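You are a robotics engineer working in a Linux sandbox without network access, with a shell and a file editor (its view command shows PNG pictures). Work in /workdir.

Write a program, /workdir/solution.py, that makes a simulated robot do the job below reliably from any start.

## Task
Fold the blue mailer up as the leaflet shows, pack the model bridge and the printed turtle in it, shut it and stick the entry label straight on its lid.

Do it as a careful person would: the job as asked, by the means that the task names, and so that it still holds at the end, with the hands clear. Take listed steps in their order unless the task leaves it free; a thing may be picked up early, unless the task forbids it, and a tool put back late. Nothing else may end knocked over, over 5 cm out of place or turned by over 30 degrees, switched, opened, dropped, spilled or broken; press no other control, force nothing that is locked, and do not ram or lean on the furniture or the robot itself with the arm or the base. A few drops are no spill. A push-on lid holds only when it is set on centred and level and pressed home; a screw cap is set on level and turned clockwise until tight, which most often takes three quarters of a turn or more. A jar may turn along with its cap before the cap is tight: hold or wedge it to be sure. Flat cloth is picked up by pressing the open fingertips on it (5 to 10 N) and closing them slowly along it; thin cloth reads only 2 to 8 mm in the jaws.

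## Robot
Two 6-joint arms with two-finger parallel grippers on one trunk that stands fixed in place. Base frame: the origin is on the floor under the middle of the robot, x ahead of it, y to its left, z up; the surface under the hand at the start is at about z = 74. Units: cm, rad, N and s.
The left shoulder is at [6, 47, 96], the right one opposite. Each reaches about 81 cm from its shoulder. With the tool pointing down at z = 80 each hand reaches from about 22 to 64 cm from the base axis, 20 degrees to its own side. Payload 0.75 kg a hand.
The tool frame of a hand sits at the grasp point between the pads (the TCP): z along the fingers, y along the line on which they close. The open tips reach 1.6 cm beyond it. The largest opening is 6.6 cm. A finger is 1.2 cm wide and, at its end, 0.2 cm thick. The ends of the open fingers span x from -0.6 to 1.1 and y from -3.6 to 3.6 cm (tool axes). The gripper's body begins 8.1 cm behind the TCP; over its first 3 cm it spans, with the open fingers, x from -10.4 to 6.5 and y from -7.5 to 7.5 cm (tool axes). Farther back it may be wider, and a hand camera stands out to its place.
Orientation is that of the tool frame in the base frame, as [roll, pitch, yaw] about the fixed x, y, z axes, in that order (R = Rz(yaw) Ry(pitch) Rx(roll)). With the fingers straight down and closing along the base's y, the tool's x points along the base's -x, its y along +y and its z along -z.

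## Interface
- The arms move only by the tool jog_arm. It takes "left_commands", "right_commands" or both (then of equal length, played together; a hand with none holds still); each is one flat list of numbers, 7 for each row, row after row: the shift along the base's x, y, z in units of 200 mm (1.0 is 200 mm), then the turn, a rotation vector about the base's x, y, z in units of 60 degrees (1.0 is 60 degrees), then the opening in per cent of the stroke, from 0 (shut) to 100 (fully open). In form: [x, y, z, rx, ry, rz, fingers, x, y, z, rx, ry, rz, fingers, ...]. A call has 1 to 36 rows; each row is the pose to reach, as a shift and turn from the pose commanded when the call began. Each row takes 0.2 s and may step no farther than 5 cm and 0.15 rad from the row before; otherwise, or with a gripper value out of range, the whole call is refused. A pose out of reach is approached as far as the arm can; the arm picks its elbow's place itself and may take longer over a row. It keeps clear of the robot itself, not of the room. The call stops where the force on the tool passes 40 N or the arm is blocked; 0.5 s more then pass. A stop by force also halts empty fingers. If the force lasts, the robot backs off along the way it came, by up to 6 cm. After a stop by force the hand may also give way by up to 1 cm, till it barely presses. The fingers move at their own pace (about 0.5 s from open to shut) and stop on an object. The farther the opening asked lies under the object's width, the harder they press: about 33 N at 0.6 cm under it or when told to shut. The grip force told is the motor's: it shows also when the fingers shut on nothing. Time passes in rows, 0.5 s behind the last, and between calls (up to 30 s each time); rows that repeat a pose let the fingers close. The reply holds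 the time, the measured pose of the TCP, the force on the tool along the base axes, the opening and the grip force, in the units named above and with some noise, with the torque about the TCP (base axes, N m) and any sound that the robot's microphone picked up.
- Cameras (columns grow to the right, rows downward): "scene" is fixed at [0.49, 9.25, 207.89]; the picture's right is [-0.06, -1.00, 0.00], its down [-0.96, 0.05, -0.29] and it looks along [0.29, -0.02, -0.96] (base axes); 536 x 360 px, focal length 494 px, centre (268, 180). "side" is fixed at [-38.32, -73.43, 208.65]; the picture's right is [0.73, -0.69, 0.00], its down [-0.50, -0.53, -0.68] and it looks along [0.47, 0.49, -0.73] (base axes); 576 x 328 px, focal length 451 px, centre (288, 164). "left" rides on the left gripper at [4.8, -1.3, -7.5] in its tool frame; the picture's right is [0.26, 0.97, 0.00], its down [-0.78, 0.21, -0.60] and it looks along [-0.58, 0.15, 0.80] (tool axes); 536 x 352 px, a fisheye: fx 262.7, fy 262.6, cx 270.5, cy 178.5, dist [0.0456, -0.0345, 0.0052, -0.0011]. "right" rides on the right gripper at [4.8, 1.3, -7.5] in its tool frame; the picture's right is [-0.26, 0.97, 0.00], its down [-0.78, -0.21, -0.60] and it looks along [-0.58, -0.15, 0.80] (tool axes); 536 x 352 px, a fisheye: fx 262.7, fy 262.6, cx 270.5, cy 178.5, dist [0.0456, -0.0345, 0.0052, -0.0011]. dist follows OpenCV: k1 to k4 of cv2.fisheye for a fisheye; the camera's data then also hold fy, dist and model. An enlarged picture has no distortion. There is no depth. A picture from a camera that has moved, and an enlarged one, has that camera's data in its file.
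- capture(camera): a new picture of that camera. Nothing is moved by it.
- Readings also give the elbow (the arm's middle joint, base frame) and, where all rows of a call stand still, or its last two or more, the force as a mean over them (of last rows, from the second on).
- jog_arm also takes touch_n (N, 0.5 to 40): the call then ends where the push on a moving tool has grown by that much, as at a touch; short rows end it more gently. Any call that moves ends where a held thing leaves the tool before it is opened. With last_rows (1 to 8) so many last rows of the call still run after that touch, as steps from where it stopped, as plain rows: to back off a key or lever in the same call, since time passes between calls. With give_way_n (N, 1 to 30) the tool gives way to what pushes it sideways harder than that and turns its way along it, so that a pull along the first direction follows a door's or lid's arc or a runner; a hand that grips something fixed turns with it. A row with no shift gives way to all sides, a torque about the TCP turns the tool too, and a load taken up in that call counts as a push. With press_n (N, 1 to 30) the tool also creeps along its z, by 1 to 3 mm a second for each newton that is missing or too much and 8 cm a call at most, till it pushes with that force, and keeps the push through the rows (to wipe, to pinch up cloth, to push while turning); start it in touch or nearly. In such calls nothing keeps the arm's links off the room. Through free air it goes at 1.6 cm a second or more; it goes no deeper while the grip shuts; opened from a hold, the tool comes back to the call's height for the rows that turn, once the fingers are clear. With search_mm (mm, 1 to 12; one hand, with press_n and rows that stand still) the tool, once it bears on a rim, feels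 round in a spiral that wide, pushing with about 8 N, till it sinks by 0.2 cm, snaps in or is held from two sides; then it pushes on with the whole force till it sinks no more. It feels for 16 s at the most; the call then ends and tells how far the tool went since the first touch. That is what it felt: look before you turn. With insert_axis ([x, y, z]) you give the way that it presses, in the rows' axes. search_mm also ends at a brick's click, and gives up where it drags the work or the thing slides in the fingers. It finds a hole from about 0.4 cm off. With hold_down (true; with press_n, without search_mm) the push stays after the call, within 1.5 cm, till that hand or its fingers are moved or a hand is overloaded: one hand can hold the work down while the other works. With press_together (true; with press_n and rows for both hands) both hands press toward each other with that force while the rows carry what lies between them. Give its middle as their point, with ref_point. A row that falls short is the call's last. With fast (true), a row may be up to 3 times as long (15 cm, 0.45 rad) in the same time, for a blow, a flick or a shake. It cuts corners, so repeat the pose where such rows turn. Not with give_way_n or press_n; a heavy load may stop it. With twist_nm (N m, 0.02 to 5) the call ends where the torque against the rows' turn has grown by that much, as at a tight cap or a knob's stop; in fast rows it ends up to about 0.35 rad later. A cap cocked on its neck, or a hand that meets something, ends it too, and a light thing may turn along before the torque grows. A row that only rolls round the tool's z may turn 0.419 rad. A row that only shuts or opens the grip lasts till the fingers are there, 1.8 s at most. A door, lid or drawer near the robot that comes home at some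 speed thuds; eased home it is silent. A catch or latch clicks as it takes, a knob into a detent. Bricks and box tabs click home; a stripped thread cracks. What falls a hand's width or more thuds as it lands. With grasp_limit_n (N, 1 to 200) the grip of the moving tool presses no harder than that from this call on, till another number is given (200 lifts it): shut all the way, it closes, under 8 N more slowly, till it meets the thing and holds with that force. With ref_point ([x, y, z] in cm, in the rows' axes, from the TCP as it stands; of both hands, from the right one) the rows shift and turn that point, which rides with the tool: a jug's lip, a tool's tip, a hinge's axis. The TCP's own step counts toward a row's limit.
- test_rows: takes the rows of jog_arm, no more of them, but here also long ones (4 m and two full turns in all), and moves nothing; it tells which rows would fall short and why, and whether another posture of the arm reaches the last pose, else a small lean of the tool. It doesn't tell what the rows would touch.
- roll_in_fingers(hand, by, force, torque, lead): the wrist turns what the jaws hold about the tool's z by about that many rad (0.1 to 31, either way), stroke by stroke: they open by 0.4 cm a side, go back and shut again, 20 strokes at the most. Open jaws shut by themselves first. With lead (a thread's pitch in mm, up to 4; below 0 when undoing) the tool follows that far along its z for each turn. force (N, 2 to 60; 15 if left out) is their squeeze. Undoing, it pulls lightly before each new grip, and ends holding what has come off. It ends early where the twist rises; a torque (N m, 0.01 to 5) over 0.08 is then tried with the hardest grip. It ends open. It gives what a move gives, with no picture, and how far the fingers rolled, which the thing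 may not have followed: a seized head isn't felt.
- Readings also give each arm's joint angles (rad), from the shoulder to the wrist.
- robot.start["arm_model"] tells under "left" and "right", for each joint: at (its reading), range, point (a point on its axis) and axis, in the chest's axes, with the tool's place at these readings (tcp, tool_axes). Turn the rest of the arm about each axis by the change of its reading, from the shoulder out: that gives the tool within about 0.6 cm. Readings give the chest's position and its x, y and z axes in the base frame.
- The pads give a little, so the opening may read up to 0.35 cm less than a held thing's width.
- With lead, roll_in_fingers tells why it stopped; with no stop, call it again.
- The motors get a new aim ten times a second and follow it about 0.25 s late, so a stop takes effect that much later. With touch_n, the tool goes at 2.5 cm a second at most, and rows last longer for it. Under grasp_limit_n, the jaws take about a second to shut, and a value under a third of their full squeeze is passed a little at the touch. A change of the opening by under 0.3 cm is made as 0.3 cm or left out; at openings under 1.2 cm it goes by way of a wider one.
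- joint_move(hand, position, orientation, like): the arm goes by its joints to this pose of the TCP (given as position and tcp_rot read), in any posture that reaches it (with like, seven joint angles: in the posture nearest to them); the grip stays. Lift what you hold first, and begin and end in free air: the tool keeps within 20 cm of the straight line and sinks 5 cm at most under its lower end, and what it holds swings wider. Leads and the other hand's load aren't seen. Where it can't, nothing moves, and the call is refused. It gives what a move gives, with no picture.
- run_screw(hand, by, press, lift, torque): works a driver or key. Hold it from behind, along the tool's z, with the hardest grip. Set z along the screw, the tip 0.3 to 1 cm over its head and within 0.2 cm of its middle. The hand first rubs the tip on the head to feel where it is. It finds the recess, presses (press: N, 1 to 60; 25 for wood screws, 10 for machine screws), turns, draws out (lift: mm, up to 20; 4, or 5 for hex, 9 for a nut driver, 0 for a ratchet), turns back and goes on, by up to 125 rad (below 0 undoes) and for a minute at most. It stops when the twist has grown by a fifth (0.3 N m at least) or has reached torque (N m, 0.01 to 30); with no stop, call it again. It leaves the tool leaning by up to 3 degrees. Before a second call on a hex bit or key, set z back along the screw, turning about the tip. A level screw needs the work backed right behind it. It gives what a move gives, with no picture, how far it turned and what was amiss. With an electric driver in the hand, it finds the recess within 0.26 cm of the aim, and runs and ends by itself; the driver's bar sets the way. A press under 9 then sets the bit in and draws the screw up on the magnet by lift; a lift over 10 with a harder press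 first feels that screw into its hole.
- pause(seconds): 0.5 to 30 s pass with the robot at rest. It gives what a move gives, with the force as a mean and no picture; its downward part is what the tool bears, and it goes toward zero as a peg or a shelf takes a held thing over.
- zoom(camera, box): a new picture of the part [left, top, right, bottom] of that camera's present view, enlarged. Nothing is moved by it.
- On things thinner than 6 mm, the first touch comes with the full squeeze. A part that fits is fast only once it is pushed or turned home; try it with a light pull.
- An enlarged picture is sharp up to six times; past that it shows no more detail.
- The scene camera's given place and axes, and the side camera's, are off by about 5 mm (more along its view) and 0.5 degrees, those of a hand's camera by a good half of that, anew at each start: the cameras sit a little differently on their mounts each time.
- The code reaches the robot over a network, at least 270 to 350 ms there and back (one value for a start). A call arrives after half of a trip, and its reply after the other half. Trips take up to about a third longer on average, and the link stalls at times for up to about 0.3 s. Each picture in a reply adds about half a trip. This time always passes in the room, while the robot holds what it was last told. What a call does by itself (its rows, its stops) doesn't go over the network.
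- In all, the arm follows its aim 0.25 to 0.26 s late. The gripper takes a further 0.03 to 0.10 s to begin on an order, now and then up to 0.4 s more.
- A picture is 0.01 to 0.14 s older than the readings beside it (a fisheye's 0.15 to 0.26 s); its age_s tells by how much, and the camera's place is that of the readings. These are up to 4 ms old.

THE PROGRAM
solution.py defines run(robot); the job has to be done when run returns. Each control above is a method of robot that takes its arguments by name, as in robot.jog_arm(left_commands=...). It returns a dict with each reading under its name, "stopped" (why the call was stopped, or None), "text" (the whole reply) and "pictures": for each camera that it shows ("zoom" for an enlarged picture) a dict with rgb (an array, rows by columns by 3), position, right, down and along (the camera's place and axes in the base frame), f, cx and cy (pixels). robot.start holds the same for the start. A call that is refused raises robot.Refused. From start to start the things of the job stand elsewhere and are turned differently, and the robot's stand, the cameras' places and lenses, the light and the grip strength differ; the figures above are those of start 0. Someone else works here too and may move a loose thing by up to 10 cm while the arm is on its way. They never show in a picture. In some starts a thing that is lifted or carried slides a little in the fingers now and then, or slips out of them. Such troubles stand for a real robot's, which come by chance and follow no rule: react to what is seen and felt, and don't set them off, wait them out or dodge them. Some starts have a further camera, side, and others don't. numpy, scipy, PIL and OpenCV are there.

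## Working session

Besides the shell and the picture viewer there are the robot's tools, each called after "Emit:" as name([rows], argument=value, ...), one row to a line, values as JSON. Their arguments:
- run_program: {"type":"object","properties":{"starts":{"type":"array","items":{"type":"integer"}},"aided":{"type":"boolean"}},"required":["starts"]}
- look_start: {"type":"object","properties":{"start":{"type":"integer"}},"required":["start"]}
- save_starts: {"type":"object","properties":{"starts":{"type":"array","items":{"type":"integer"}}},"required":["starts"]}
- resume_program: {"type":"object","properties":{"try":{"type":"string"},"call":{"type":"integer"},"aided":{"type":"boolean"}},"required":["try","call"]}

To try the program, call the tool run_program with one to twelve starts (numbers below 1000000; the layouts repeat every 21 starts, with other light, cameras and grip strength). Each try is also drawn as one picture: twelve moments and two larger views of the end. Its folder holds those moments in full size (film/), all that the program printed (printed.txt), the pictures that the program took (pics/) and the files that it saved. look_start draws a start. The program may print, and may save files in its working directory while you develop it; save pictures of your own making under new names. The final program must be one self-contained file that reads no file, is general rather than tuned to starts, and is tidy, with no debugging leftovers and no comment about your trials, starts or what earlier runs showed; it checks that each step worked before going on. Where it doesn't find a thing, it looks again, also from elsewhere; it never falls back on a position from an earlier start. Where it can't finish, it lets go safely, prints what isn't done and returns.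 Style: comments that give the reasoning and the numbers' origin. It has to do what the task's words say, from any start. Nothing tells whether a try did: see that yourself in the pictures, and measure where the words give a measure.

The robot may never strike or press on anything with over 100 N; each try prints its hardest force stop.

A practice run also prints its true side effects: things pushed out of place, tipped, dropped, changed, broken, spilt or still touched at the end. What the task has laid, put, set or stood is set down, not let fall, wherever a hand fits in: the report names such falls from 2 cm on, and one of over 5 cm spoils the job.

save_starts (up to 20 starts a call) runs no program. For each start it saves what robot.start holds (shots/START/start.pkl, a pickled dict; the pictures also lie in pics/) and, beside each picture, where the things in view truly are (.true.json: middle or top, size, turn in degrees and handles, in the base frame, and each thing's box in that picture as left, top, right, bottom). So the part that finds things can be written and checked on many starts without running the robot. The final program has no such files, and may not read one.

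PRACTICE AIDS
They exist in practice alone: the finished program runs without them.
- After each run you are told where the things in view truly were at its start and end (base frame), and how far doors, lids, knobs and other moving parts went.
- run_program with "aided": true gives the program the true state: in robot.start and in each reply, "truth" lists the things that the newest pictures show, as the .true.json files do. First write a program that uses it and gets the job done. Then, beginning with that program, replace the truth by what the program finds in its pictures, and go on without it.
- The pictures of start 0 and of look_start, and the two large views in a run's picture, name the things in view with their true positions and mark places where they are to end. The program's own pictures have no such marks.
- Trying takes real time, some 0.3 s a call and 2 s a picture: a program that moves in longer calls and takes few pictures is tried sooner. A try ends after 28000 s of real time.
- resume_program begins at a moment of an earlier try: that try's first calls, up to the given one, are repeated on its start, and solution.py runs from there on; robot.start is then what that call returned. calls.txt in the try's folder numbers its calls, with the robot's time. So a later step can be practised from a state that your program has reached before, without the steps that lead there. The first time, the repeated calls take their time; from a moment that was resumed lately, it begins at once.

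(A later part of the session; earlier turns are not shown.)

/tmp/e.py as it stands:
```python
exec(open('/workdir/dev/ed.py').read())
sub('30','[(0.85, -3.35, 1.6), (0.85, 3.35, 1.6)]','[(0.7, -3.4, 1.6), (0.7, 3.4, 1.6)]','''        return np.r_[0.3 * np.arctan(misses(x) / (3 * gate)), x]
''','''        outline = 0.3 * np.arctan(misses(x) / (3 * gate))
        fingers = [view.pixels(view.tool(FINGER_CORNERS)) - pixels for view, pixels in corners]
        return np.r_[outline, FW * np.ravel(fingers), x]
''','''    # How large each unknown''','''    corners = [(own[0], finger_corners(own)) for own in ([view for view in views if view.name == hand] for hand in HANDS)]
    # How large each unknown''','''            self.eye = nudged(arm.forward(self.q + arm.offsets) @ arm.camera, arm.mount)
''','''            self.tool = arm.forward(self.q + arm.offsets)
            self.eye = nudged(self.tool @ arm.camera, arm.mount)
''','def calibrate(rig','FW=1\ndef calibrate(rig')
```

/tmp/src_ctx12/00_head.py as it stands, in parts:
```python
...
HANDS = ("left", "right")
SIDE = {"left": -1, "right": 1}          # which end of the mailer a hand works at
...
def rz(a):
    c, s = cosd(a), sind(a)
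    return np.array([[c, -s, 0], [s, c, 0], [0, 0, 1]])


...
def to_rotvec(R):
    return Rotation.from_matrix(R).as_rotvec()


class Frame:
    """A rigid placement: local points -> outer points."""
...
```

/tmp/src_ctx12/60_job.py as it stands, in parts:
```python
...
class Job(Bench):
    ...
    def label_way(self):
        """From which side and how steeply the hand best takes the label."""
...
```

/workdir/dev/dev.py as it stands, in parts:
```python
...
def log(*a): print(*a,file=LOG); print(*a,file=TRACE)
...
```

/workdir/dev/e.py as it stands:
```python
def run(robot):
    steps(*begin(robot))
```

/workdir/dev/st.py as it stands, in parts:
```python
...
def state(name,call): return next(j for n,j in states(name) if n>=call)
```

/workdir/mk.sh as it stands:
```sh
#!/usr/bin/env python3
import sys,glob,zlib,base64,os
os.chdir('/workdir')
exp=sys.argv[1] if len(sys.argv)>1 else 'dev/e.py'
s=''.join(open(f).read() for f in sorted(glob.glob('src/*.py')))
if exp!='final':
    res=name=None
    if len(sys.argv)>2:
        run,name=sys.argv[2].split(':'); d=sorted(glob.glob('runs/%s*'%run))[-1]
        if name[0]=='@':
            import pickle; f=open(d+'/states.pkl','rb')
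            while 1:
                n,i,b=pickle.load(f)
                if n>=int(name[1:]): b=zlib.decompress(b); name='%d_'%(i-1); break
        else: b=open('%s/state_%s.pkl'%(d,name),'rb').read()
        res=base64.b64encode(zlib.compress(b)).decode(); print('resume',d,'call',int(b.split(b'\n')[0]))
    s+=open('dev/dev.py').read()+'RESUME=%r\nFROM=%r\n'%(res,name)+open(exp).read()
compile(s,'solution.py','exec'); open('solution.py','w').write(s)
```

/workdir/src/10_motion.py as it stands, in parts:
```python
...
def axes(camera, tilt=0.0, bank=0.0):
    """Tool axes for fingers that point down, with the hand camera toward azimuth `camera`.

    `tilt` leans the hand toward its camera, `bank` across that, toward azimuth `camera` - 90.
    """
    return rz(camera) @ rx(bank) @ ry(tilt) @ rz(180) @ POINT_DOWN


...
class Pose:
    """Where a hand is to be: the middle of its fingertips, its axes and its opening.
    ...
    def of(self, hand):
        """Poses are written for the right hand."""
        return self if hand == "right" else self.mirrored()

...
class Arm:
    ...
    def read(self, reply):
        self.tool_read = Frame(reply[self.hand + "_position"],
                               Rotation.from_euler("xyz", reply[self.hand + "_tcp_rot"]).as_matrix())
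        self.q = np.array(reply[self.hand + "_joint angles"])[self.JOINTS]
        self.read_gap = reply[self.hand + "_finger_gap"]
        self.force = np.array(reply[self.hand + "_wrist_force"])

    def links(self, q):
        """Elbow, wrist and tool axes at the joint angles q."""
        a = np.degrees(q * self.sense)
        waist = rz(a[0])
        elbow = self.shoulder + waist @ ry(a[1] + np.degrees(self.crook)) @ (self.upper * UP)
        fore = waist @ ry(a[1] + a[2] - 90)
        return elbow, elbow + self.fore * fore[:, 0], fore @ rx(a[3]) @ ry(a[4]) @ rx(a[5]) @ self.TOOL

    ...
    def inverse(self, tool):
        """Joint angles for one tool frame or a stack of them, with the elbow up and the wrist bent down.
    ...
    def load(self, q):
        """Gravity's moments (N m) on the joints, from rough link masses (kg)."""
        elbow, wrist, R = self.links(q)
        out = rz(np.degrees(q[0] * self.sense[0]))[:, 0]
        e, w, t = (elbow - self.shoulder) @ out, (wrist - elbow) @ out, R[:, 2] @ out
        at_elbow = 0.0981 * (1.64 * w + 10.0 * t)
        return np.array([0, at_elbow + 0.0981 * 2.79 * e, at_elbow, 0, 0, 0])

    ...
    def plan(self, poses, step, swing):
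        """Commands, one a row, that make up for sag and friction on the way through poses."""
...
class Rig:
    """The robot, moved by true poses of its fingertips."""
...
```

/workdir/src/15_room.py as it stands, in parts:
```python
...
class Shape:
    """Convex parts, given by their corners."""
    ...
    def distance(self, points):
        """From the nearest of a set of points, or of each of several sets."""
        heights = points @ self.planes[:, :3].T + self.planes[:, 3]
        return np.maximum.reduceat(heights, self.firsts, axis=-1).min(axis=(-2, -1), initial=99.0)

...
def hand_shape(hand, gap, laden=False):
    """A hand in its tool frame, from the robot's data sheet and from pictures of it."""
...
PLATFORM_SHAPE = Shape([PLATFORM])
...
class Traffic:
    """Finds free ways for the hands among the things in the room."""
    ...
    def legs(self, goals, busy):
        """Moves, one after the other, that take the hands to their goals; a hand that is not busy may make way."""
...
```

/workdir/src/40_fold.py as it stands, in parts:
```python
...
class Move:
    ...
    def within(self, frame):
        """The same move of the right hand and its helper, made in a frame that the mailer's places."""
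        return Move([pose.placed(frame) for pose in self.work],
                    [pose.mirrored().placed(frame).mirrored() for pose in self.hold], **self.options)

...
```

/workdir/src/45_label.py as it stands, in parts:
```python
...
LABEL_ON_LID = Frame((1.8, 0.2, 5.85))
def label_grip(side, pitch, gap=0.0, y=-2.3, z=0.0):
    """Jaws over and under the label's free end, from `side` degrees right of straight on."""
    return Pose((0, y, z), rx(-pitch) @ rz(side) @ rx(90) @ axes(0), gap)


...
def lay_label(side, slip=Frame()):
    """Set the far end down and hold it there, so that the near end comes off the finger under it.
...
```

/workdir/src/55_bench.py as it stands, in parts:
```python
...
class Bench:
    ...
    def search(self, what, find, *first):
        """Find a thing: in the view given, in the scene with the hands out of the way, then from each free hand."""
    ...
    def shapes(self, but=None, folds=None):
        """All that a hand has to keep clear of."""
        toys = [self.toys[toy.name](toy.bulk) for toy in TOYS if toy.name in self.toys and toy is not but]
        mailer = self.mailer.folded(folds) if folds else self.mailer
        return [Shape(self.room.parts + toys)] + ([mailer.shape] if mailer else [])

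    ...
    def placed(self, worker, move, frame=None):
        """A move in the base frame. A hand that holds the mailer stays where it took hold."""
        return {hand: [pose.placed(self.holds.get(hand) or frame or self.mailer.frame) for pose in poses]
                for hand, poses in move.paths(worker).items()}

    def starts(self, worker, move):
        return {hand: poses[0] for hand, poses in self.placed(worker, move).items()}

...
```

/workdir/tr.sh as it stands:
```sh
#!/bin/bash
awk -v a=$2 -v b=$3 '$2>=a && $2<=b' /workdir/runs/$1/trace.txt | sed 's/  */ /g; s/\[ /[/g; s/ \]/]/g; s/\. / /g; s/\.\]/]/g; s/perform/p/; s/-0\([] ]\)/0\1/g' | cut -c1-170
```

```bash
cd /workdir && sed -n '/== 4/,$p' runs/110_start70/log.txt | cut -c1-200; echo; sed -n '/== 4/,$p' runs/110_start74/log.txt | cut -c1-200
```

```text
== 4: call 224, 493 s sim, 671 real
  slide 230 (37.0 15.0 -90) got (36.4 14.3 -93)
  L 242 (36.3 14.3 -93) a0.98 e(-0.0 0.2 -0) riw=17/13
  slide 248 (39.0 9.0 -70) got (39.2 8.8 -70)
  L 259 (39.2 8.9 -70) a0.99 e(0.1 0.2 1) row=42/45
  slide 265 (40.0 7.5 -125) got (40.0 7.8 -125)
  !! 284 heard: click
  L 294 (40.2 7.1 -125) a0.98 e(-0.0 0.3 0) bw=89/90 row=92/90 rwt=92/89 riw=87/90
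== 5: call 294, 665 s sim, 966 real
  slide 311 (38.0 4.5 -90) got (38.0 4.8 -89)
  L 323 (37.9 4.8 -89) a0.98 e(-0.1 0.2 -0) liw=20/15
  L 334 (38.0 4.8 -90) a0.97 e(-0.2 0.2 -0) low=41
  !! 349 heard: click
  L 359 (38.0 4.8 -90) a0.98 e(-0.0 0.2 -1) bw=90/90 low=91/90 lwt=90/92 liw=90/88
== 6: call 359, 804 s sim, 1201 real
== 7: call 371, 830 s sim, 1229 real
  carried 390 turtle box
== 8: call 392, 874 s sim, 1271 real
  carried 408 bridge box
== 9: call 410, 908 s sim, 1306 real
  L 431 (38.0 4.9 -89) a0.96 e(-0.1 0.3 -0) lid=-27 llw=12/12
  L 442 (37.7 5.1 -87) a0.96 e(-0.1 0.2 0) lid=-8 llw=22/22
  L 453 (37.8 5.0 -87) a0.97 e(-0.0 0.2 -0) lid=-15 llw=92/91
== 10: call 453, 998 s sim, 1500 real
  l 464 (39.1 4.6 -87) a0.92 e(0.4 1.1 2) TILT 12 lid=-7/16*
  l 469 (35.9 12.8 -100) a0.91 e(0.3 1.0 1) TILT 9 lid=-1/19*
  slide 469 (37.0 13.5 -90) got (35.9 12.8 -100)
  l 475 (36.3 14.0 -89) a0.92 e(0.4 1.0 -0) TILT 9 lid=-1/20*
  slide 475 (36.0 13.5 -90) got (36.3 14.0 -89)
  l 480 (36.3 13.9 -91) a0.89 e(0.3 1.1 -0) TILT 8
  L 486 (36.0 14.0 -93) a0.90 e(0.3 0.7 -1) TILT 8 lid=-3 tf=61
== 11: call 486, 1065 s sim, 1634 real
  l 491 (36.2 14.0 -91) a0.87 e(0.2 0.9 -0) TILT 7
  L 497 (36.1 14.0 -92) a0.88 e(0.2 0.8 -0) TILT 7 lid=-0 rlw=-4/24*
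  l 502 (36.2 14.0 -92) a0.87 e(0.3 0.9 0) TILT 7 rlw=-4/24*
  L 508 (36.1 14.0 -93) a0.88 e(0.2 0.9 -1) TILT 7 lid=0 rlw=-4/24*
  l 513 (36.1 14.0 -93) a0.88 e(0.2 0.9 -0) TILT 7 rlw=-4/24*
  L 519 (36.0 13.9 -93) a0.88 e(0.2 0.8 -0) TILT 7 lid=1 rlw=-3/24*
FAIL 12 fold the lid's right wing 519 Trouble('the right lid wing does not stay in') wing:2102

== 4: call 267, 603 s sim, 870 real
  l 272 (37.8 3.0 -96) a0.99 e(0.0 0.0 -0) lfe=106/88*
  L 279 (37.8 2.9 -96) a0.99 e(0.1 0.0 -0) riw=22/20
  L 290 (37.8 2.9 -96) a0.99 e(0.1 0.0 -0) row=44/44
  !! 297 stopped in row 21 (right hand): the held thing left the tool; the commanded pose is now the measured one
  !! 313 heard: click
  L 321 (37.9 2.7 -95) a0.99 e(0.0 0.0 -0) bw=88/88 row=91/90 rwt=31/87* riw=103/92
  l 327 (37.9 2.7 -95) a0.99 e(0.0 0.1 -0) rwt=44/87* riw=110/92*
  l 331 (37.9 2.3 -94) a0.99 e(0.1 0.1 1) rwt=42/87* riw=110/92*
  l 335 (37.8 2.5 -95) a0.99 e(-0.0 0.0 0) lfe=104/88* rwt=42/87* riw=110/92*
  L 360 (37.9 2.4 -94) a0.99 e(0.1 0.0 -0) bw=91/91 row=91/90 rwt=36/91* riw=109/89*
  l 366 (37.9 2.4 -94) a0.99 e(0.1 0.1 -0) rwt=45/91*
  l 370 (37.9 2.0 -93) a0.99 e(0.2 0.1 1) rwt=50/91*
  l 374 (37.8 2.1 -93) a0.99 e(0.0 0.1 0) rwt=39/91*
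  L 399 (38.0 2.1 -93) a0.99 e(0.0 0.1 -0) bw=91/91 row=90/90 rwt=63/90* riw=77/89
  l 405 (38.0 2.0 -93) a0.99 e(0.0 0.1 -0) rwt=63/90*
  l 409 (38.0 1.6 -92) a0.99 e(0.2 0.1 0) rwt=63/90*
  l 413 (37.9 1.7 -93) a0.99 e(0.0 0.1 -0) rwt=62/90*
  L 438 (38.0 1.7 -93) a0.99 e(0.1 0.0 0) bw=91/91 row=90/90 rwt=65/91* riw=82/88
FAIL 5 fold and lock the right side wall 438 Trouble('the right side wall springs open') side_wall:2070
```

```bash
cd /workdir && ./tr.sh 110_start70 408 470 | cut -c1-170; ls runs/110_start70/pics | tail -130 | head -70 | tr '\n' ' '
```

```text
 m 408 f l [-2.7 0.1 8.7] e[0 0.2 0.2] F[0 1 -4] g3.4
 carried 408 bridge box
 m 409 f l [-45.6 -9 22] e[0 0 0] F[-1 5 0] g3.4
 m 412 f l [-27.4 -3.8 16] e[0 0.1 0.1] F[-1 -3 -1] g4.0
 m 413 f r [2.5 -5.1 8.4] e[0 0 -0.1] F[4 -3 4] g4.0
 l 416 (37.9 4.9 -88) a0.97 e(-0.1 0.2 -0)
 m 417 f r [2.5 -4.6 3.4] e[-0.2 -0.1 0.1] F[4 -5 3] g0.2
 m 418 f r [2.5 -4.6 3.4] e[-0.2 0 0.1] F[-1 -2 18] g0.2
 l 421 (37.8 5.2 -88) a0.98 e(-0.1 0.3 -1)
 m 422 f l [-14.6 9 7.1] e[0 0 0] F[-1 -6 3] g0.0 | r [2.8 -4.6 3.4] e[-0.2 0 0.1] F[-1 -1 18] g0.2
 l 425 (37.9 5.2 -88) a0.97 e(-0.1 0.3 -1)
 m 427 f l [-4.4 7.7 8.8] e[0.1 0.1 -0.1] F[-4 -3 3] g2.2 | r [2.8 -4.6 3.4] e[0 0 0] F[0 -1 18] g0.2
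 m 428 f l [-12.1 7.2 9.5] e[0 0.1 0] F[1 7 -5] g4.0 | r [2.8 -4.6 3.4] e[0 0 0] F[-2 2 19] g0.2
 L 431 (38.0 4.9 -89) a0.96 e(-0.1 0.3 -0) lid=-27 llw=12/12
 m 433 f l [-14.6 8 8.8] e[-0.1 -0.1 -0.1] F[1 6 -5] g0.0 | r [2.7 -4.7 3.4] e[0 0.1 0] F[-1 0 17] g0.2
 l 436 (38.0 4.8 -89) a0.97 e(-0.1 0.2 0)
 m 438 f l [-4.4 6.3 9.8] e[0 0.3 0.1] F[-4 -4 4] g2.3 | r [2.6 -4.7 3.4] e[0 0 0] F[1 -1 19] g0.2
 m 439 f l [-12.1 5.5 10.2] e[0 0.1 0.2] F[2 7 -6] g4.0 | r [2.6 -4.7 3.4] e[-0.1 -0.1 0] F[-1 1 18] g0.2
 L 442 (37.7 5.1 -87) a0.96 e(-0.1 0.2 0) lid=-8 llw=22/22
 m 444 f l [-14.6 6.9 9.8] e[0 0 0] F[0 5 -6] g0.0 | r [2.7 -4.5 3.4] e[-0.1 0 0] F[-1 1 17] g0.2
 l 447 (37.8 5.0 -88) a0.97 e(-0.0 0.2 -0)
 m 449 f l [-4.4 4.9 10.1] e[0.1 0 -0.1] F[-3 -5 2] g2.2 | r [2.6 -4.6 3.4] e[-0.1 0 0] F[0 0 18] g0.2
 m 450 f l [-12.1 4 10.2] e[0 -0.1 0] F[3 5 -5] g4.1 | r [2.6 -4.6 3.4] e[-0.1 0 0] F[0 1 17] g0.2
 L 453 (37.8 5.0 -87) a0.97 e(-0.0 0.2 -0) lid=-15 llw=92/91
 m 455 f r [2.6 -4.6 3.4] e[-0.2 0.1 0.2] F[2 -1 1] g0.2
 m 456 f r [2.6 -4.6 8.4] e[-0.1 0.1 0.1] F[-2 0 -4] g4.0
 m 457 f r [36.8 -6.5 16] e[-0.2 -0.1 -0.1] F[-2 5 -3] g4.0
 m 458 f l [-2.5 -5.1 8.4] e[-0.1 0 0] F[-3 -4 2] g4.1
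 l 460 (37.9 5.1 -87) a0.97 e(0.0 0.2 -0)
 m 461 f l [-2.5 -4.7 3.4] e[0.4 0.7 1.3] F[-8 -7 18] g0.5
 m 462 f l [-2.5 -4.7 3.4] e[0.4 0.7 1.2] F[-3 -4 28] g0.4
 l 464 (39.1 4.6 -87) a0.92 e(0.4 1.1 2) TILT 12 lid=-7/16*
 m 465 f l [-3.1 -5.7 3.4] e[0.4 0.6 1.1] F[-4 -4 28] g0.4 | r [36.2 -8.2 16] e[-0.2 -0.1 0] F[-2 6 -2] g4.0
 m 466 f l [-12.4 -7.1 3.7] e[0.8 0.1 0.9] F[5 3 3] g0.3
 m 467 f l [-12.4 -7.1 3.4] e[0.5 -0.2 0.7] F[-3 -6 27] g0.3
 l 469 (35.9 12.8 -100) a0.91 e(0.3 1.0 1) TILT 9 lid=-1/19*
 slide 469 (37.0 13.5 -90) got (35.9 12.8 -100)
460_zoom.json 460_zoom.png 464_zoom.json 464_zoom.png 465_zoom.json 465_zoom.png 466_zoom.json 466_zoom.png 469_zoom.json 469_zoom.png 470_zoom.json 470_zoom.png 471_zoom.json 471_zoom.png 473_zoom.json 473_zoom.png 474_zoom.json 474_zoom.png 475_zoom.json 475_zoom.png 479_zoom.json 479_zoom.png 480_zoom.json 480_zoom.png 481_zoom.json 481_zoom.png 482_zoom.json 482_zoom.png 484_zoom.json 484_zoom.png 485_zoom.json 485_zoom.png 486_zoom.json 486_zoom.png 491_zoom.json 491_zoom.png 492_zoom.json 492_zoom.png 493_zoom.json 493_zoom.png 494_zoom.json 494_zoom.png 496_zoom.json 496_zoom.png 497_zoom.json 497_zoom.png 498_zoom.json 498_zoom.png 502_zoom.json 502_zoom.png 503_zoom.json 503_zoom.png 504_zoom.json 504_zoom.png 505_zoom.json 505_zoom.png 510_zoom.json 510_zoom.png 511_zoom.json 511_zoom.png 515_zoom.json 515_zoom.png 516_zoom.json 516_zoom.png 520_zoom.json 520_zoom.png 521_zoom.json 521_zoom.png 522_zoom.json 522_zoom.png 
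```

```bash
cd /workdir && cat dev/st.py mont.py; for d in runs/106_start* runs/110_start*; do echo -n "${d#*start}: "; grep -E '^  L .*(llw|rlw|tf)=' $d/log.txt | tail -n +2 | grep -oE '(lid|llw|rlw|tf)=[-0-9/*]+' | tr '\n' ' '; echo; done
```

```text
import io,zlib,pickle
def states(name):
    f=open('/workdir/runs/%s/states.pkl'%name,'rb')
    while 1:
        try: n,i,b=pickle.load(f)
        except EOFError: return
        g=io.BytesIO(zlib.decompress(b)); g.readline(); u=pickle.Unpickler(g); u.persistent_load=lambda k: None if k=='robot' else globals()[k]
        yield n,u.load()
def state(name,call): return next(j for n,j in states(name) if n>=call)
import sys
from PIL import Image, ImageDraw
def mont(files, out, cols=2, scale=1.0, label=True):
    ims=[Image.open(f).convert('RGB') for f in files]
    ims=[i.resize((int(i.width*scale),int(i.height*scale)),Image.LANCZOS) for i in ims]
    w=max(i.width for i in ims); h=max(i.height for i in ims)
    rows=(len(ims)+cols-1)//cols
    M=Image.new('RGB',(w*cols,h*rows))
    for k,i in enumerate(ims):
        if label: ImageDraw.Draw(i).text((3,3),'/'.join(files[k].split('/')[-3::2]),fill=(255,255,0))
        M.paste(i,((k%cols)*w,(k//cols)*h))
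    M.save(out)
if __name__=='__main__':
    mont(sys.argv[4:], sys.argv[1], int(sys.argv[2]), float(sys.argv[3]))
43: lid=-53/-54 llw=20/19 lid=-53 llw=86/88 lid=-52 tf=53/54 lid=-55 rlw=87/88 lid=91 tf=88 
45: lid=-52/-52 llw=26/26 lid=-54 llw=92/91 lid=-50 tf=54/56 lid=-56 rlw=88/89 lid=90 tf=88 
47: lid=-54/-54 llw=21/22 lid=-58 llw=91/89 lid=-55 tf=55/56 lid=-57 rlw=85/83 lid=93 tf=88 
51: lid=-46/-46 llw=20/19 lid=-51 llw=89/88 lid=-49 tf=56/56 lid=-53 rlw=89/90 lid=93 tf=88 
53: lid=-51/-53 llw=24/23 lid=-58 llw=91/91 lid=-56 tf=56/58 lid=-59 rlw=91/90 lid=93 tf=88 
55: lid=-54/-55 llw=16/18 lid=-59 llw=92/91 lid=-55 tf=53/54 lid=-55 rlw=89/90 lid=91 tf=88 
57: lid=-51/-52 llw=21/21 lid=-58 llw=90/90 lid=-56 tf=55/58 lid=-58 rlw=90/88 lid=91 tf=88 
58: lid=-53/-53 llw=18/18 lid=-61 llw=93/91 lid=-56 tf=52/52 lid=-58 rlw=89/90 lid=91 tf=88 
59: lid=-51/-53 llw=19/19 lid=-59 llw=90/90 lid=-57 tf=55/56 lid=-59 rlw=90/89 lid=103 tf=88 
60: lid=-52/-53 llw=29/30 lid=-60 llw=89/90 lid=-58 tf=56/58 lid=-61 rlw=92/92 lid=90 tf=88 
61: lid=-52/-53 llw=20/19 lid=-59 llw=95/91 lid=-55 tf=54/54 lid=-58 rlw=91/91 lid=91 tf=88 
62: lid=-52/-54 llw=18/18 lid=-59 llw=92/92 lid=-59 tf=56/56 lid=-59 rlw=92/92 lid=91 tf=88 
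63: lid=-54/-54 llw=25/24 lid=-60 llw=93/91 lid=-60 tf=56/56 lid=-50 rlw=74/74 lid=-55 rlw=91/91 lid=91 tf=88 
65: llw=36/39 lid=-54/-55 llw=25/26 lid=-61 llw=92/91 lid=-56 tf=54/56 lid=-57 rlw=88/86 lid=93 tf=88 
67: lid=-53/-53 llw=19/19 lid=-57 llw=89/89 lid=-54 tf=54/56 lid=-57 rlw=90/87 lid=91 tf=88 
68: lid=-54/-53 llw=20/19 lid=-58 llw=91/91 lid=-58 tf=57/56 lid=-58 rlw=88/89 lid=90 tf=88 
69: lid=-54/-55 llw=19/19 lid=-59 llw=93/91 lid=-58 tf=58/57 lid=-58 rlw=89/90 lid=92 tf=88 
70: lid=-51/-52 rlw=18/17 lid=-27 llw=12/12 lid=-8 llw=22/22 lid=-15 llw=92/91 lid=-3 tf=61 lid=-0 rlw=-4/24* lid=0 rlw=-4/24* lid=1 rlw=-3/24* 
71: lid=-53/-53 llw=18/18 lid=-58 llw=91/90 lid=-56 tf=55/56 lid=-58 rlw=87/86 lid=91 tf=88 
72: lid=-49/-50 llw=17/17 lid=-51 llw=87/89 lid=-51 tf=56/57 lid=-57 rlw=86/89 lid=92 tf=88 
73: lid=-51/-51 llw=19/19 lid=-58 llw=89/89 lid=-55 tf=54/55 lid=-58 rlw=90/90 lid=95 tf=88 
74: lid=-53/-54 llw=28/27 
75: lid=-54/-55 llw=20/20 lid=-60 llw=91/90 lid=-59 tf=54/55 lid=-39 rlw=24/25 lid=-46 rlw=91/91 lid=91 tf=88 
77: lid=-53/-54 llw=24/24 lid=-58 llw=91/90 lid=-53 tf=52/54 lid=-58 rlw=89/90 lid=91 tf=88 
```

```bash
cd /workdir && cat > /tmp/a.py <<'E'
import glob
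exec(''.join(open(f).read() for f in sorted(glob.glob('/workdir/src/*.py')))); exec(open('/workdir/dev/st.py').read())
np.set_printoptions(suppress=True,precision=1,linewidth=200)
for c in (478,479,481,482,484):
    j=state('110_start69',c); a=j.rig['right']; e,w,R=a.links(a.inverse(a.command)[0])
    sh=hand_shape('right',0)
    print(c,j.label_way,'tcp',a.command.p,'z',np.round(R[:,2],2).tolist(),'x',np.round(R[:,0],2).tolist(),'elbow',e,'wrist',w,'far %.1f'%np.linalg.norm(w-a.shoulder),'q',np.round(a.q,2).tolist(),'plat',[round(float(PLATFORM_SHAPE.distance(a.command(Shape([p]).points))),1) for p in sh.parts])
    print('   to base axis',[round(float(np.linalg.norm((a.command(Shape([p]).points)-a.shoulder)[:,:2],axis=1).min()),1) for p in sh.parts])
print(a.shoulder,a.upper,a.fore,a.reach,a.range.tolist())
j=state('110_start69',481); side=j.label_way[0]
goals=j.starts('right',lay_label(side)[0].within(LABEL_ON_LID))
for leg in Traffic(j.rig,j.shapes()).legs(goals,False):
    print({h:[p.p for p in w] for h,w in leg.items()})
    if 'right' in leg:
        a=j.rig['right']
        for r in a.plan(leg['right'],2.5,True)[:4]:
            e,w,R=a.links(a.inverse(r[0])[0]); print(r[0].p,w,np.linalg.norm(w-a.shoulder))
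E
OMP_NUM_THREADS=1 python3 /tmp/a.py; grep -h "robot's body" runs/*/log.txt | wc -l; grep -l "robot's body" runs/*/log.txt | tr '\n' ' '; ls runs/*/probe.pkl probe.pkl dev/probe.pkl 2>/dev/null
```

```text
478 (60, 25) tcp [ 34.5 -38.   83.4] z [0.4, 0.9, -0.19] x [0.83, -0.44, -0.34] elbow [ 26.2 -55.7 117.3] wrist [ 26.6 -55.9  87.3] far 24.0 q [-0.4, 0.6, 2.52, 1.58, 1.36, 1.94] plat [8.1, 14.2, 3.8, 3.4, 10.6, 11.6]
   to base axis [19.8, 25.9, 13.5, 17.9, 22.6, 23.6]
479 (60, 25) tcp [ 37.  -34.   82.3] z [0.4, 0.89, -0.2] x [0.83, -0.45, -0.33] elbow [ 28.3 -51.8 116.3] wrist [ 28.9 -51.9  86.3] far 25.4 q [-0.21, 0.65, 2.48, 1.77, 1.36, 1.93] plat [10.5, 16.6, 4.0, 5.8, 13.0, 14.0]
   to base axis [22.7, 28.4, 16.9, 18.5, 25.8, 26.8]
481 (60, 25) tcp [ 30.5 -34.5  85.4] z [0.4, 0.89, -0.19] x [0.84, -0.44, -0.31] elbow [ 24.9 -53.2 119.2] wrist [ 22.5 -52.4  89.3] far 18.6 q [-0.3, 0.52, 2.7, 1.71, 1.38, 1.81] plat [4.2, 10.2, 4.0, 2.8, 6.6, 7.5]
   to base axis [16.3, 22.0, 10.8, 12.8, 19.5, 20.5]
482 (60, 25) tcp [ 30.1 -35.7  85.5] z [0.4, 0.9, -0.2] x [0.84, -0.44, -0.32] elbow [ 24.1 -54.4 119.5] wrist [ 22.1 -53.6  89.6] far 18.6 q [-0.39, 0.51, 2.71, 1.61, 1.37, 1.83] plat [3.7, 9.8, 4.0, 2.8, 6.2, 7.1]
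   to base axis [15.7, 21.5, 9.9, 13.0, 18.7, 19.7]
484 (60, 25) tcp [ 29.5 -37.1  89.5] z [0.35, 0.91, -0.23] x [0.93, -0.37, -0.02] elbow [ 17.8 -52.9 123.6] wrist [ 22.5 -55.3  94.1] far 18.5 q [-0.46, 0.26, 2.72, 1.44, 1.36, 1.77] plat [5.5, 10.7, 6.5, 5.1, 6.4, 7.5]
   to base axis [17.2, 22.4, 8.6, 14.8, 18.4, 18.8]
[  6. -47.  96.] 30.581092197630873 30.00158162497437 19.972796499238658 [[-3.05433, 3.05433], [-1.81514, 1.22173], [0.03491, 3.10669], [-3.05433, 3.05433], [-1.8326, 2.19911], [-3.05433, 3.05433]]
{'right': [array([ 29.3, -37.8,  85.3]), array([36.3, -8.2, 84.8]), array([36.3, -8.2, 84.8])], 'left': [array([41.7,  0.6, 86. ])]}
[ 29.8 -36.   85.6] [ 21.8 -53.9  89.6] 18.3895976926513
[ 29.1 -37.5  85.9] [ 21.1 -55.3  89.9] 18.319259211168013
[ 28.7 -39.1  86.2] [ 20.7 -56.9  90.3] 18.584819017213537
[ 29.1 -36.6  86.3] [ 21.7 -54.5  91.1] 18.10135725075076
77
runs/011_start19/log.txt runs/047_start12/log.txt runs/077_start1/log.txt runs/077_start5/log.txt runs/083_start3/log.txt runs/088_start5/log.txt runs/099_start5/log.txt runs/102_start41/log.txt runs/102_start42/log.txt runs/102_start43/log.txt runs/102_start45/log.txt runs/102_start46/log.txt runs/102_start47/log.txt runs/102_start48/log.txt runs/102_start51/log.txt runs/102_start56/log.txt runs/106_start47/log.txt runs/110_start69/log.txt runs/075_start12/probe.pkl
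```

View /workdir/runs/110_start69/film.png

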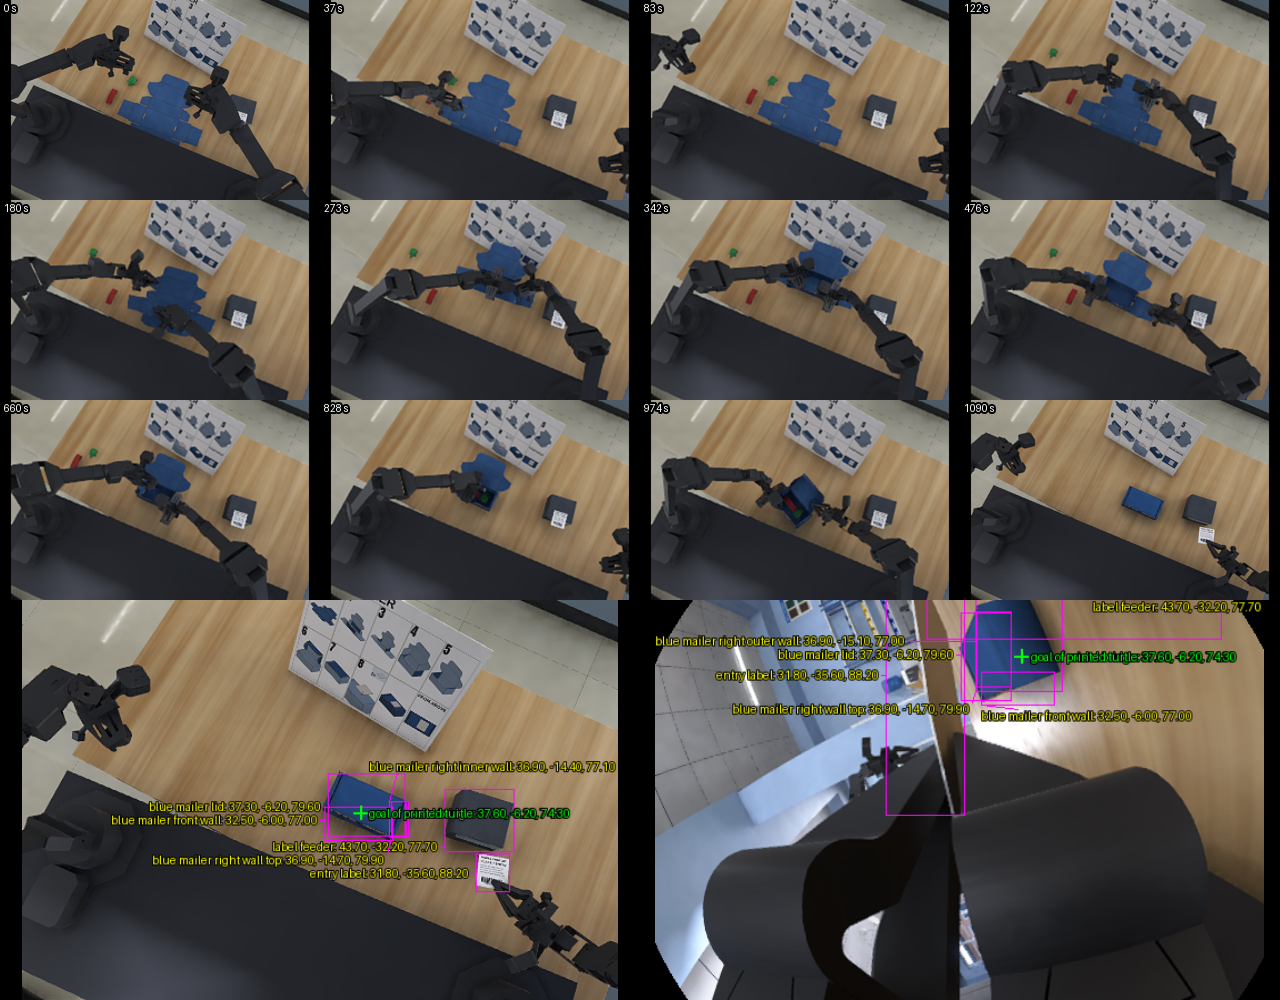

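```bash
cd /workdir && cat > dev/x.py <<'E'
def run(robot):
    rig=Rig(robot); out=[]
    for hand in HANDS:
      a=rig[hand]; s=SIDE[hand]
      for az in (10,30,50):
        for z in (85,88,91,94,97,100,104):
          for name,R in (('label',label_grip(60,25).R),('flat',axes(0,70)),('down',axes(90,0))):
            def tool(r):
                P=Pose((0,0,0),R).of(hand); F=Frame(a.shoulder*(1,1,0)+rz(s*az)@(r,0,z),rz(-90+s*(az-27)))
                return P.placed(F).tool
            T=[tool(r) for r in np.arange(34,17,-.5)]
            rows=[float(n) for t in T for n in (*(t.p-a.command.p)/20,*to_rotvec(t.R@a.command.R.T)/np.radians(60),0)]
            try: r=robot.test_rows(**{hand+'_commands':rows})
            except robot.Refused as e: log(hand,az,z,name,'refused',str(e)[:100]); continue
            out.append((hand,az,z,name,[(t.p,t.R) for t in T],r['text']))
    pickle.dump(out,open('probe.pkl','wb'))
E
./mk.sh dev/x.py
```

```text
(no output)
```

Emit:
run_program(starts=[69], aided=true)

```text
start 69: the program ran to its end; ended at 39 s after 126 calls; force stops 0; side effects: none; picture: runs/111_start69/film.png
truly, at the start (base frame, cm): blue mailer middle [24.8, 0.6, 74.1], turned -90.0 degrees; model bridge middle [27.5, 27.4, 74.9], turned -2.0 degrees; blue mailer inside top [25.2, 0.6, 74.3], turned -90.0 degrees; printed turtle middle [38.5, 21.4, 74.8], turned 166.0 degrees; entry label middle [38.9, -32.6, 81.5], turned -86.0 degrees; blue mailer left inner wall middle [24.7, 18.6, 74.1], turned to -0.0 degrees (shut 90.0, open 0.0); blue mailer left back ear middle [32.1, 11.1, 74.1], turned to 0.0 degrees (shut 90.0, open 0.0); blue mailer left wall top middle [24.7, 15.5, 74.1], turned to -0.0 degrees (shut 90.0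, open 0.0); blue mailer left lid wing middle [39.5, 10.4, 74.1], turned to 0.0 degrees (shut 90.0, open 0.0); blue mailer right back ear middle [32.2, -9.9, 74.1], turned to 0.0 degrees (shut 90.0, open 0.0); blue mailer left outer wall middle [24.7, 12.3, 74.1], turned to -0.0 degrees (shut 90.0, open 0.0); blue mailer right wall top middle [24.9, -14.3, 74.1], turned to -0.0 degrees (shut 90.0, open 0.0); blue mailer right outer wall middle [24.8, -11.1, 74.1], turned to -0.0 degrees (shut 90.0, open 0.0); blue mailer right lid wing middle [39.7, -9.1, 74.1], turned to 0.0 degrees (shut 90.0, open 0.0); blue mailer right inner wall middle [24.9, -17.4, 74.1], turned to -0.0 degrees (shut 90.0, open 0.0); blue mailer back wall middle [32.3, 0.6, 74.1], turned to -0.0 degrees (shut 90.0, open 0.0)
truly, at the end (base frame, cm): blue mailer middle [24.8, 0.6, 74.1], turned -90.0 degrees; model bridge middle [27.5, 27.4, 74.9], turned -2.0 degrees; blue mailer inside top [25.2, 0.6, 74.3], turned -90.0 degrees; printed turtle middle [38.5, 21.4, 74.8], turned 166.0 degrees; entry label middle [38.9, -32.6, 81.5], turned -86.0 degrees; blue mailer left inner wall middle [24.7, 18.6, 74.1], turned to -0.0 degrees (shut 90.0, open 0.0); blue mailer left back ear middle [32.1, 11.1, 74.1], turned to 0.0 degrees (shut 90.0, open 0.0); blue mailer left wall top middle [24.7, 15.5, 74.1], turned to -0.0 degrees (shut 90.0, open 0.0); blue mailer left lid wing middle [39.5, 10.4, 74.1], turned to 0.0 degrees (shut 90.0, open 0.0); blue mailer right back ear middle [32.2, -9.9, 74.1], turned to 0.0 degrees (shut 90.0, open 0.0); blue mailer left outer wall middle [24.7, 12.3, 74.1], turned to -0.0 degrees (shut 90.0, open 0.0); blue mailer right wall top middle [24.9, -14.3,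 74.1], turned to -0.0 degrees (shut 90.0, open 0.0); blue mailer right outer wall middle [24.8, -11.1, 74.1], turned to -0.0 degrees (shut 90.0, open 0.0); blue mailer right lid wing middle [39.7, -9.1, 74.1], turned to 0.0 degrees (shut 90.0, open 0.0); blue mailer right inner wall middle [24.9, -17.4, 74.1], turned to -0.0 degrees (shut 90.0, open 0.0); blue mailer back wall middle [32.3, 0.6, 74.1], turned to -0.0 degrees (shut 90.0, open 0.0)
truly, parts that move: blue mailer left inner wall turns from 90 (shut) to 0 (open) degrees: -0 at the start, -0 to -0 on the way, -0 at the end; blue mailer left back ear turns from 90 (shut) to 0 (open) degrees: 0 at the start, 0 to 0 on the way, 0 at the end; blue mailer left wall top turns from 90 (shut) to 0 (open) degrees: -0 at the start, -0 to -0 on the way, -0 at the end; blue mailer left lid wing turns from 90 (shut) to 0 (open) degrees: 0 at the start, 0 to 0 on the way, 0 at the end; blue mailer right back ear turns from 90 (shut) to 0 (open) degrees: 0 at the start, 0 to 0 on the way, 0 at the end; blue mailer left outer wall turns from 90 (shut) to 0 (open) degrees: -0 at the start, -0 to -0 on the way, -0 at the end; blue mailer right wall top turns from 90 (shut) to 0 (open) degrees: -0 at the start, -0 to -0 on the way, -0 at the end; blue mailer right outer wall turns from 90 (shut) to 0 (open) degrees: -0 at the start, -0 to -0 on the way, -0 at the end
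```

```bash
cd /workdir && cat > /tmp/a.py <<'E'
import glob,pickle
exec(''.join(open(f).read() for f in sorted(glob.glob('/workdir/src/*.py')))); exec(open('/workdir/dev/st.py').read())
np.set_printoptions(suppress=True,precision=1,linewidth=200)
P=pickle.load(open('runs/111_start69/probe.pkl','rb'))
print(P[70][-1][:400])
j=state('110_start69',478)
for hand,az,z,name,T,text in P:
    if az!=30: continue
    m=re.search(r"row (\d+): ([^;]*)",text); a=j.rig[hand]
    if not m: print(hand,az,z,name,'free'); continue
    t=Frame(*T[int(m[1])-1]); sh=hand_shape(hand,0); pts=t(sh.points); d=np.linalg.norm((pts-a.shoulder)[:,:2],axis=1); k=d.argmin()
    if hand=='right': print(hand,az,z,name,m[1],m[2][-12:],'r %.1f z %.0f'%(d[k],pts[k,2]),'plat %.1f'%PLATFORM_SHAPE.distance(pts),'far %.1f'%a.inverse(t)[1])
E
OMP_NUM_THREADS=1 python3 /tmp/a.py
```

```text
every row is in reach
left 30 91 flat free
left 30 94 flat free
left 30 97 flat free
left 30 100 flat free
left 30 104 flat free
right 30 85 label 1 he shoulder) r 15.3 z 88 plat 4.6 far 21.5
right 30 85 flat 29 robot's body r 10.3 z 89 plat 2.8 far 21.3
right 30 85 down 1 he shoulder) r 23.3 z 96 plat 12.5 far 35.4
right 30 88 label 1 he shoulder) r 15.3 z 91 plat 6.6 far 20.8
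right 30 88 flat 33 robot's body r 8.5 z 93 plat 2.0 far 20.0
right 30 88 down 1 he shoulder) r 23.3 z 99 plat 14.7 far 36.4
right 30 91 label 1 this posture r 15.3 z 94 plat 7.8 far 20.6
right 30 91 flat free
right 30 91 down 1 he shoulder) r 23.3 z 102 plat 14.7 far 37.6
right 30 94 label 1 this posture r 15.3 z 97 plat 7.8 far 20.7
right 30 94 flat free
right 30 94 down 1 he shoulder) r 23.3 z 105 plat 15.5 far 39.0
right 30 97 label 1 this posture r 15.3 z 100 plat 9.5 far 21.3
right 30 97 flat free
right 30 97 down 1 he shoulder) r 23.3 z 108 plat 16.3 far 40.6
right 30 100 label 1 this posture r 15.3 z 103 plat 11.6 far 22.3
right 30 100 flat free
right 30 100 down 1 he shoulder) r 23.3 z 111 plat 17.1 far 42.4
right 30 104 label 1 he shoulder) r 15.3 z 107 plat 15.2 far 24.1
right 30 104 flat free
right 30 104 down 1 he shoulder) r 23.3 z 115 plat 20.7 far 44.9
```

```bash
cd /workdir && sed -i 's/if az!=30: continue/if az==30 or name!="flat" or z>94: continue/; s/if hand==.right.: print/print/' /tmp/a.py && OMP_NUM_THREADS=1 python3 /tmp/a.py | tail -16; sed -n '/== 4/,/== 5/p' runs/110_start77/log.txt | cut -c1-150; ./tr.sh 110_start77 278 290; ./tr.sh 110_start68 119 127
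```

```text
left 10 85 flat 28 robot's body r 10.8 z 88 plat 2.2 far 21.5
left 10 88 flat 30 robot's body r 9.9 z 91 plat 2.2 far 20.7
left 10 91 flat free
left 10 94 flat free
left 50 85 flat 28 robot's body r 10.8 z 88 plat 1.4 far 21.5
left 50 88 flat 31 robot's body r 9.4 z 90 plat 2.1 far 20.5
left 50 91 flat free
left 50 94 flat free
right 10 85 flat 28 robot's body r 10.8 z 91 plat 2.2 far 21.5
right 10 88 flat 30 robot's body r 9.9 z 90 plat 2.2 far 20.7
right 10 91 flat free
right 10 94 flat free
right 50 85 flat 28 robot's body r 10.8 z 91 plat 1.4 far 21.5
right 50 88 flat 31 robot's body r 9.4 z 90 plat 2.1 far 20.5
right 50 91 flat free
right 50 94 flat free
== 4: call 216, 478 s sim, 695 real
  slide 222 (41.0 13.5 -90) got (40.7 13.5 -91)
  L 234 (40.7 13.5 -91) a0.98 e(-0.1 0.0 -0) riw=18/12
  carried 248 turtle (46.0 46.0 0)
  slide 261 (33.0 15.0 -90) got (33.2 15.3 -89)
  l 266 (33.2 15.6 -89) a0.97 e(-0.4 0.1 -0)
  L 272 (33.2 15.3 -89) a0.98 e(-0.1 0.0 0) row=51/45
  slide 278 (39.0 6.0 -125) got (38.9 6.1 -125)
  !! 285 stopped in row 19 (right hand): FORCE at 40 N 
  !! 287 stopped in row 13 (right hand): FORCE at 40 N 
  P 288 Once more: a hand was stopped in the midst of a fold.
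  !! 289 stopped in row 3 (right hand): the held thing left the tool; the commanded pose is now the measured one
  l 304 (39.3 6.5 -125) a0.98 e(-0.2 -0.0 -1) row=65/50*
  l 308 (39.3 6.4 -124) a0.96 e(-0.1 0.0 -0) rwt=0/45* riw=4/-15*
  !! 311 stopped in row 4 (right hand): the held thing left the tool; the commanded pose is now the measured one
  !! 323 heard: click
  L 333 (39.4 6.2 -124) a0.99 e(-0.1 -0.0 0) bw=90/91 row=91/90 rwt=96/91 riw=90/88
== 5: call 333, 763 s sim, 1140 real
 l 278 (38.9 6.1 -125) a0.98 e(-0.2 -0.0 -0)
 slide 278 (39.0 6.0 -125) got (38.9 6.1 -125)
 m 280 f l [-2.4 -4.6 3.4] e[-0.2 0 0.2] F[0 -7 24] g0.2 | r [18.5 0 12.7] e[0 0 0] F[5 2 1] g4.9
 l 283 (38.9 6.0 -125) a0.99 e(-0.1 0.0 -0)
 m 284 f l [-2.4 -4.7 3.4] e[-0.2 0 0.2] F[0 -7 24] g0.2 | r [9.6 0 9] e[0 0 -0.1] F[8 1 1] g4.9
 !! 285 stopped in row 19 (right hand): FORCE at 40 N 
 m 286 f l [-2.4 -4.7 3.4] e[-0.3 0.1 0.2] F[-4 3 28] g0.2
 m 286 f l [-2.4 -4.7 3.4] e[-0.3 0.1 0.2] F[-4 3 28] g0.2 | r [6.2 0.2 6.4] e[0 0 0] F[-1 0 8] g3.5
 !! 287 stopped in row 13 (right hand): FORCE at 40 N 
 m 288 f l [-2.4 -4.7 3.4] e[-0.4 0.1 0.2] F[-3 0 24] g0.2
 m 288 f l [-2.4 -4.7 3.4] e[-0.4 0.1 0.2] F[-3 0 24] g0.2 | r [5.9 0.2 6.4] e[0 0.1 0] F[6 1 6] g3.7
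 P 288 Once more: a hand was stopped in the midst of a fold.
 !! 289 stopped in row 3 (right hand): the held thing left the tool; the commanded pose is now the measured one
 m 290 f r [6.8 -0.4 13.3] e[0 0 -0.3] F[-1 0 -5] g2.4
 m 119 f l [-18 2.5 2.5] e[-0.1 0.1 0.1] F[1 4 -2] g1.0 | r [10.5 7.7 2.5] e[0 0 0.1] F[10 -2 1] g1.0
 l 122 (23.5 13.3 -101) a0.97 e(-0.0 0.2 0)
 m 123 f l [-18 2.5 0.5] e[-0.1 -0.1 -0.1] F[-1 0 12] g1.0 | r [10.5 7.7 0.5] e[0.2 -0.1 -0.3] F[3 0 19] g1.0
 !! 124 stopped in row 14 (left hand): FORCE at 40 N 
 m 124 f l [-13.7 2.5 0.5] e[0 0 0] F[0 1 4] g1.0 | r [13.1 14.2 0.2] e[0 0 0] F[0 1 6] g1.0
 m 125 f l [-13.7 2.5 3.5] e[-0.1 0 -0.1] F[1 0 -4] g1.0 | r [13.1 14.2 3.2] e[0 0 -0.3] F[-5 2 -4] g1.0
== 11: call 561, 1271 s sim, 1818 real
```

```bash
cd /workdir && cat > /tmp/b.py <<'E'
import pickle,glob,sys
def looks(d):
    f=open(d+'/looks.pkl','rb')
    while 1:
        try: yield pickle.load(f)
        except EOFError: return
ab=lambda n: 'lid' if n=='lid' else ''.join(w[0] for w in n.split())
for d in sorted(glob.glob('runs/106_start*')+glob.glob('runs/110_start*')):
    L=list(looks(d)); s=d[-2:]
    for side in ('right','left'):
        prev=None
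        for l in L:
            f=l['fit'][1]
            if f[side+' outer wall']>80 and prev:
                f=prev['fit'][1]; T=lambda n: next((k['truth']['blue mailer '+n]['now'] for k in L[L.index(prev) if 0 else [id(x) for x in L].index(id(prev))::-1][:3] if 'blue mailer '+n in k['truth']),-99)
                s+=' | %s %d yaw %.0f '%(side[0],prev['views'][0][1],prev['fit'][0][2])+' '.join('%s=%.0f/%.0f'%(ab(n),f[n],T(n)) for n in (side+' outer wall',side+' wall top',side+' inner wall')); break
            prev=l
    print(s)
for l in looks('runs/110_start77'):
    if 270<l['views'][0][1]<284: print(l['views'][0][1],{ab(n):(round(l['fit'][1][n]),l['truth'].get('blue mailer '+n,{}).get('now')) for n in l['fit'][1] if 'right' in n})
E
python3 /tmp/b.py; grep -c . runs/110_start77/calls.txt; ls runs/110_start77/pics | awk -F_ '$1>=280 && $1<=290' | grep png | tr '\n' ' '
```

```text
43 | r 302 yaw -121 row=43/43 rwt=0/6 riw=17/10 | l 371 yaw -85 low=44/0 lwt=0/1 liw=22/22
45 | r 343 yaw -95 row=43/44 rwt=0/6 riw=17/6 | l 414 yaw -90 low=45/-99 lwt=0/5 liw=16/10
47 | r 396 yaw -95 row=45/43 rwt=0/4 riw=17/14 | l 467 yaw -80 low=46/-99 lwt=0/2 liw=16/18
51 | r 271 yaw -91 row=44/44 rwt=0/7 riw=17/8 | l 335 yaw -89 low=47/0 lwt=0/8 liw=15/9
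53 | r 295 yaw -95 row=46/44 rwt=0/4 riw=15/12 | l 359 yaw -94 low=48/1 lwt=0/5 liw=13/14
55 | r 226 yaw -95 row=42/43 rwt=0/3 riw=26/21 | l 288 yaw -95 low=40/0 lwt=0/1 liw=29/27
57 | r 264 yaw -95 row=45/44 rwt=0/4 riw=17/11 | l 367 yaw -94 low=43/-0 lwt=0/1 liw=24/22
58 | r 239 yaw -90 row=45/44 rwt=0/2 riw=19/18 | l 303 yaw -89 low=44/1 lwt=0/1 liw=21/20
59 | r 234 yaw -89 row=42/43 rwt=0/1 riw=20/16 | l 296 yaw -89 low=46/1 lwt=0/5 liw=19/15
60 | r 257 yaw -96 row=44/44 rwt=0/1 riw=19/15 | l 323 yaw -96 low=45/1 lwt=0/3 liw=21/19
61 | r 252 yaw -95 row=45/44 rwt=0/2 riw=16/16 | l 314 yaw -93 low=47/1 lwt=0/4 liw=18/18
62 | r 226 yaw -90 row=44/44 rwt=0/1 riw=21/20 | l 290 yaw -89 low=47/1 lwt=0/1 liw=16/19
63 | r 253 yaw -89 row=45/44 rwt=0/6 riw=14/7 | l 317 yaw -89 low=46/0 lwt=0/7 liw=15/10
65 | r 262 yaw -90 row=45/44 rwt=0/6 riw=18/14 | l 326 yaw -90 low=44/0 lwt=0/7 liw=21/14
67 | r 264 yaw -91 row=44/45 rwt=0/7 riw=17/8 | l 328 yaw -90 low=46/0 lwt=0/6 liw=15/10
68 | r 366 yaw -95 row=44/44 rwt=0/4 riw=22/18 | l 437 yaw -80 low=46/-99 lwt=0/1 liw=17/20
69 | r 228 yaw -95 row=46/44 rwt=0/2 riw=16/15 | l 303 yaw -94 low=46/1 lwt=0/3 liw=19/17
70 | r 268 yaw -125 row=43/44 rwt=0/3 riw=19/13 | l 337 yaw -90 low=46/0 lwt=0/4 liw=15/15
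71 | r 243 yaw -90 row=47/44 rwt=0/6 riw=15/14 | l 307 yaw -89 low=45/0 lwt=0/4 liw=18/15
72 | r 276 yaw -96 row=44/45 rwt=0/8 riw=18/9 | l 338 yaw -94 low=44/-99 lwt=0/7 liw=18/7
73 | r 258 yaw -95 row=44/43 rwt=0/3 riw=22/19 | l 320 yaw -93 low=43/0 lwt=0/1 liw=26/26
74 | r 293 yaw -96 row=45/44 rwt=0/1 riw=21/20
75 | r 227 yaw -90 row=45/44 rwt=0/6 riw=18/10 | l 291 yaw -89 low=45/0 lwt=0/6 liw=16/9
77 | r 306 yaw -124 row=58/50 rwt=0/45 riw=4/-15 | l 378 yaw -90 low=46/0 lwt=0/4 liw=17/16
277 {'rfe': (81, 85.7), 'rbe': (89, 92.1), 'row': (50, 44.5), 'rwt': (0, None), 'riw': (4, None), 'rlw': (0, None)}
281 {'rfe': (86, 85.7), 'rbe': (92, 92.1), 'row': (51, 44.5), 'rwt': (0, 5.8), 'riw': (4, 11.6), 'rlw': (0, None)}
582
280_zoom.png 282_zoom.png 
```

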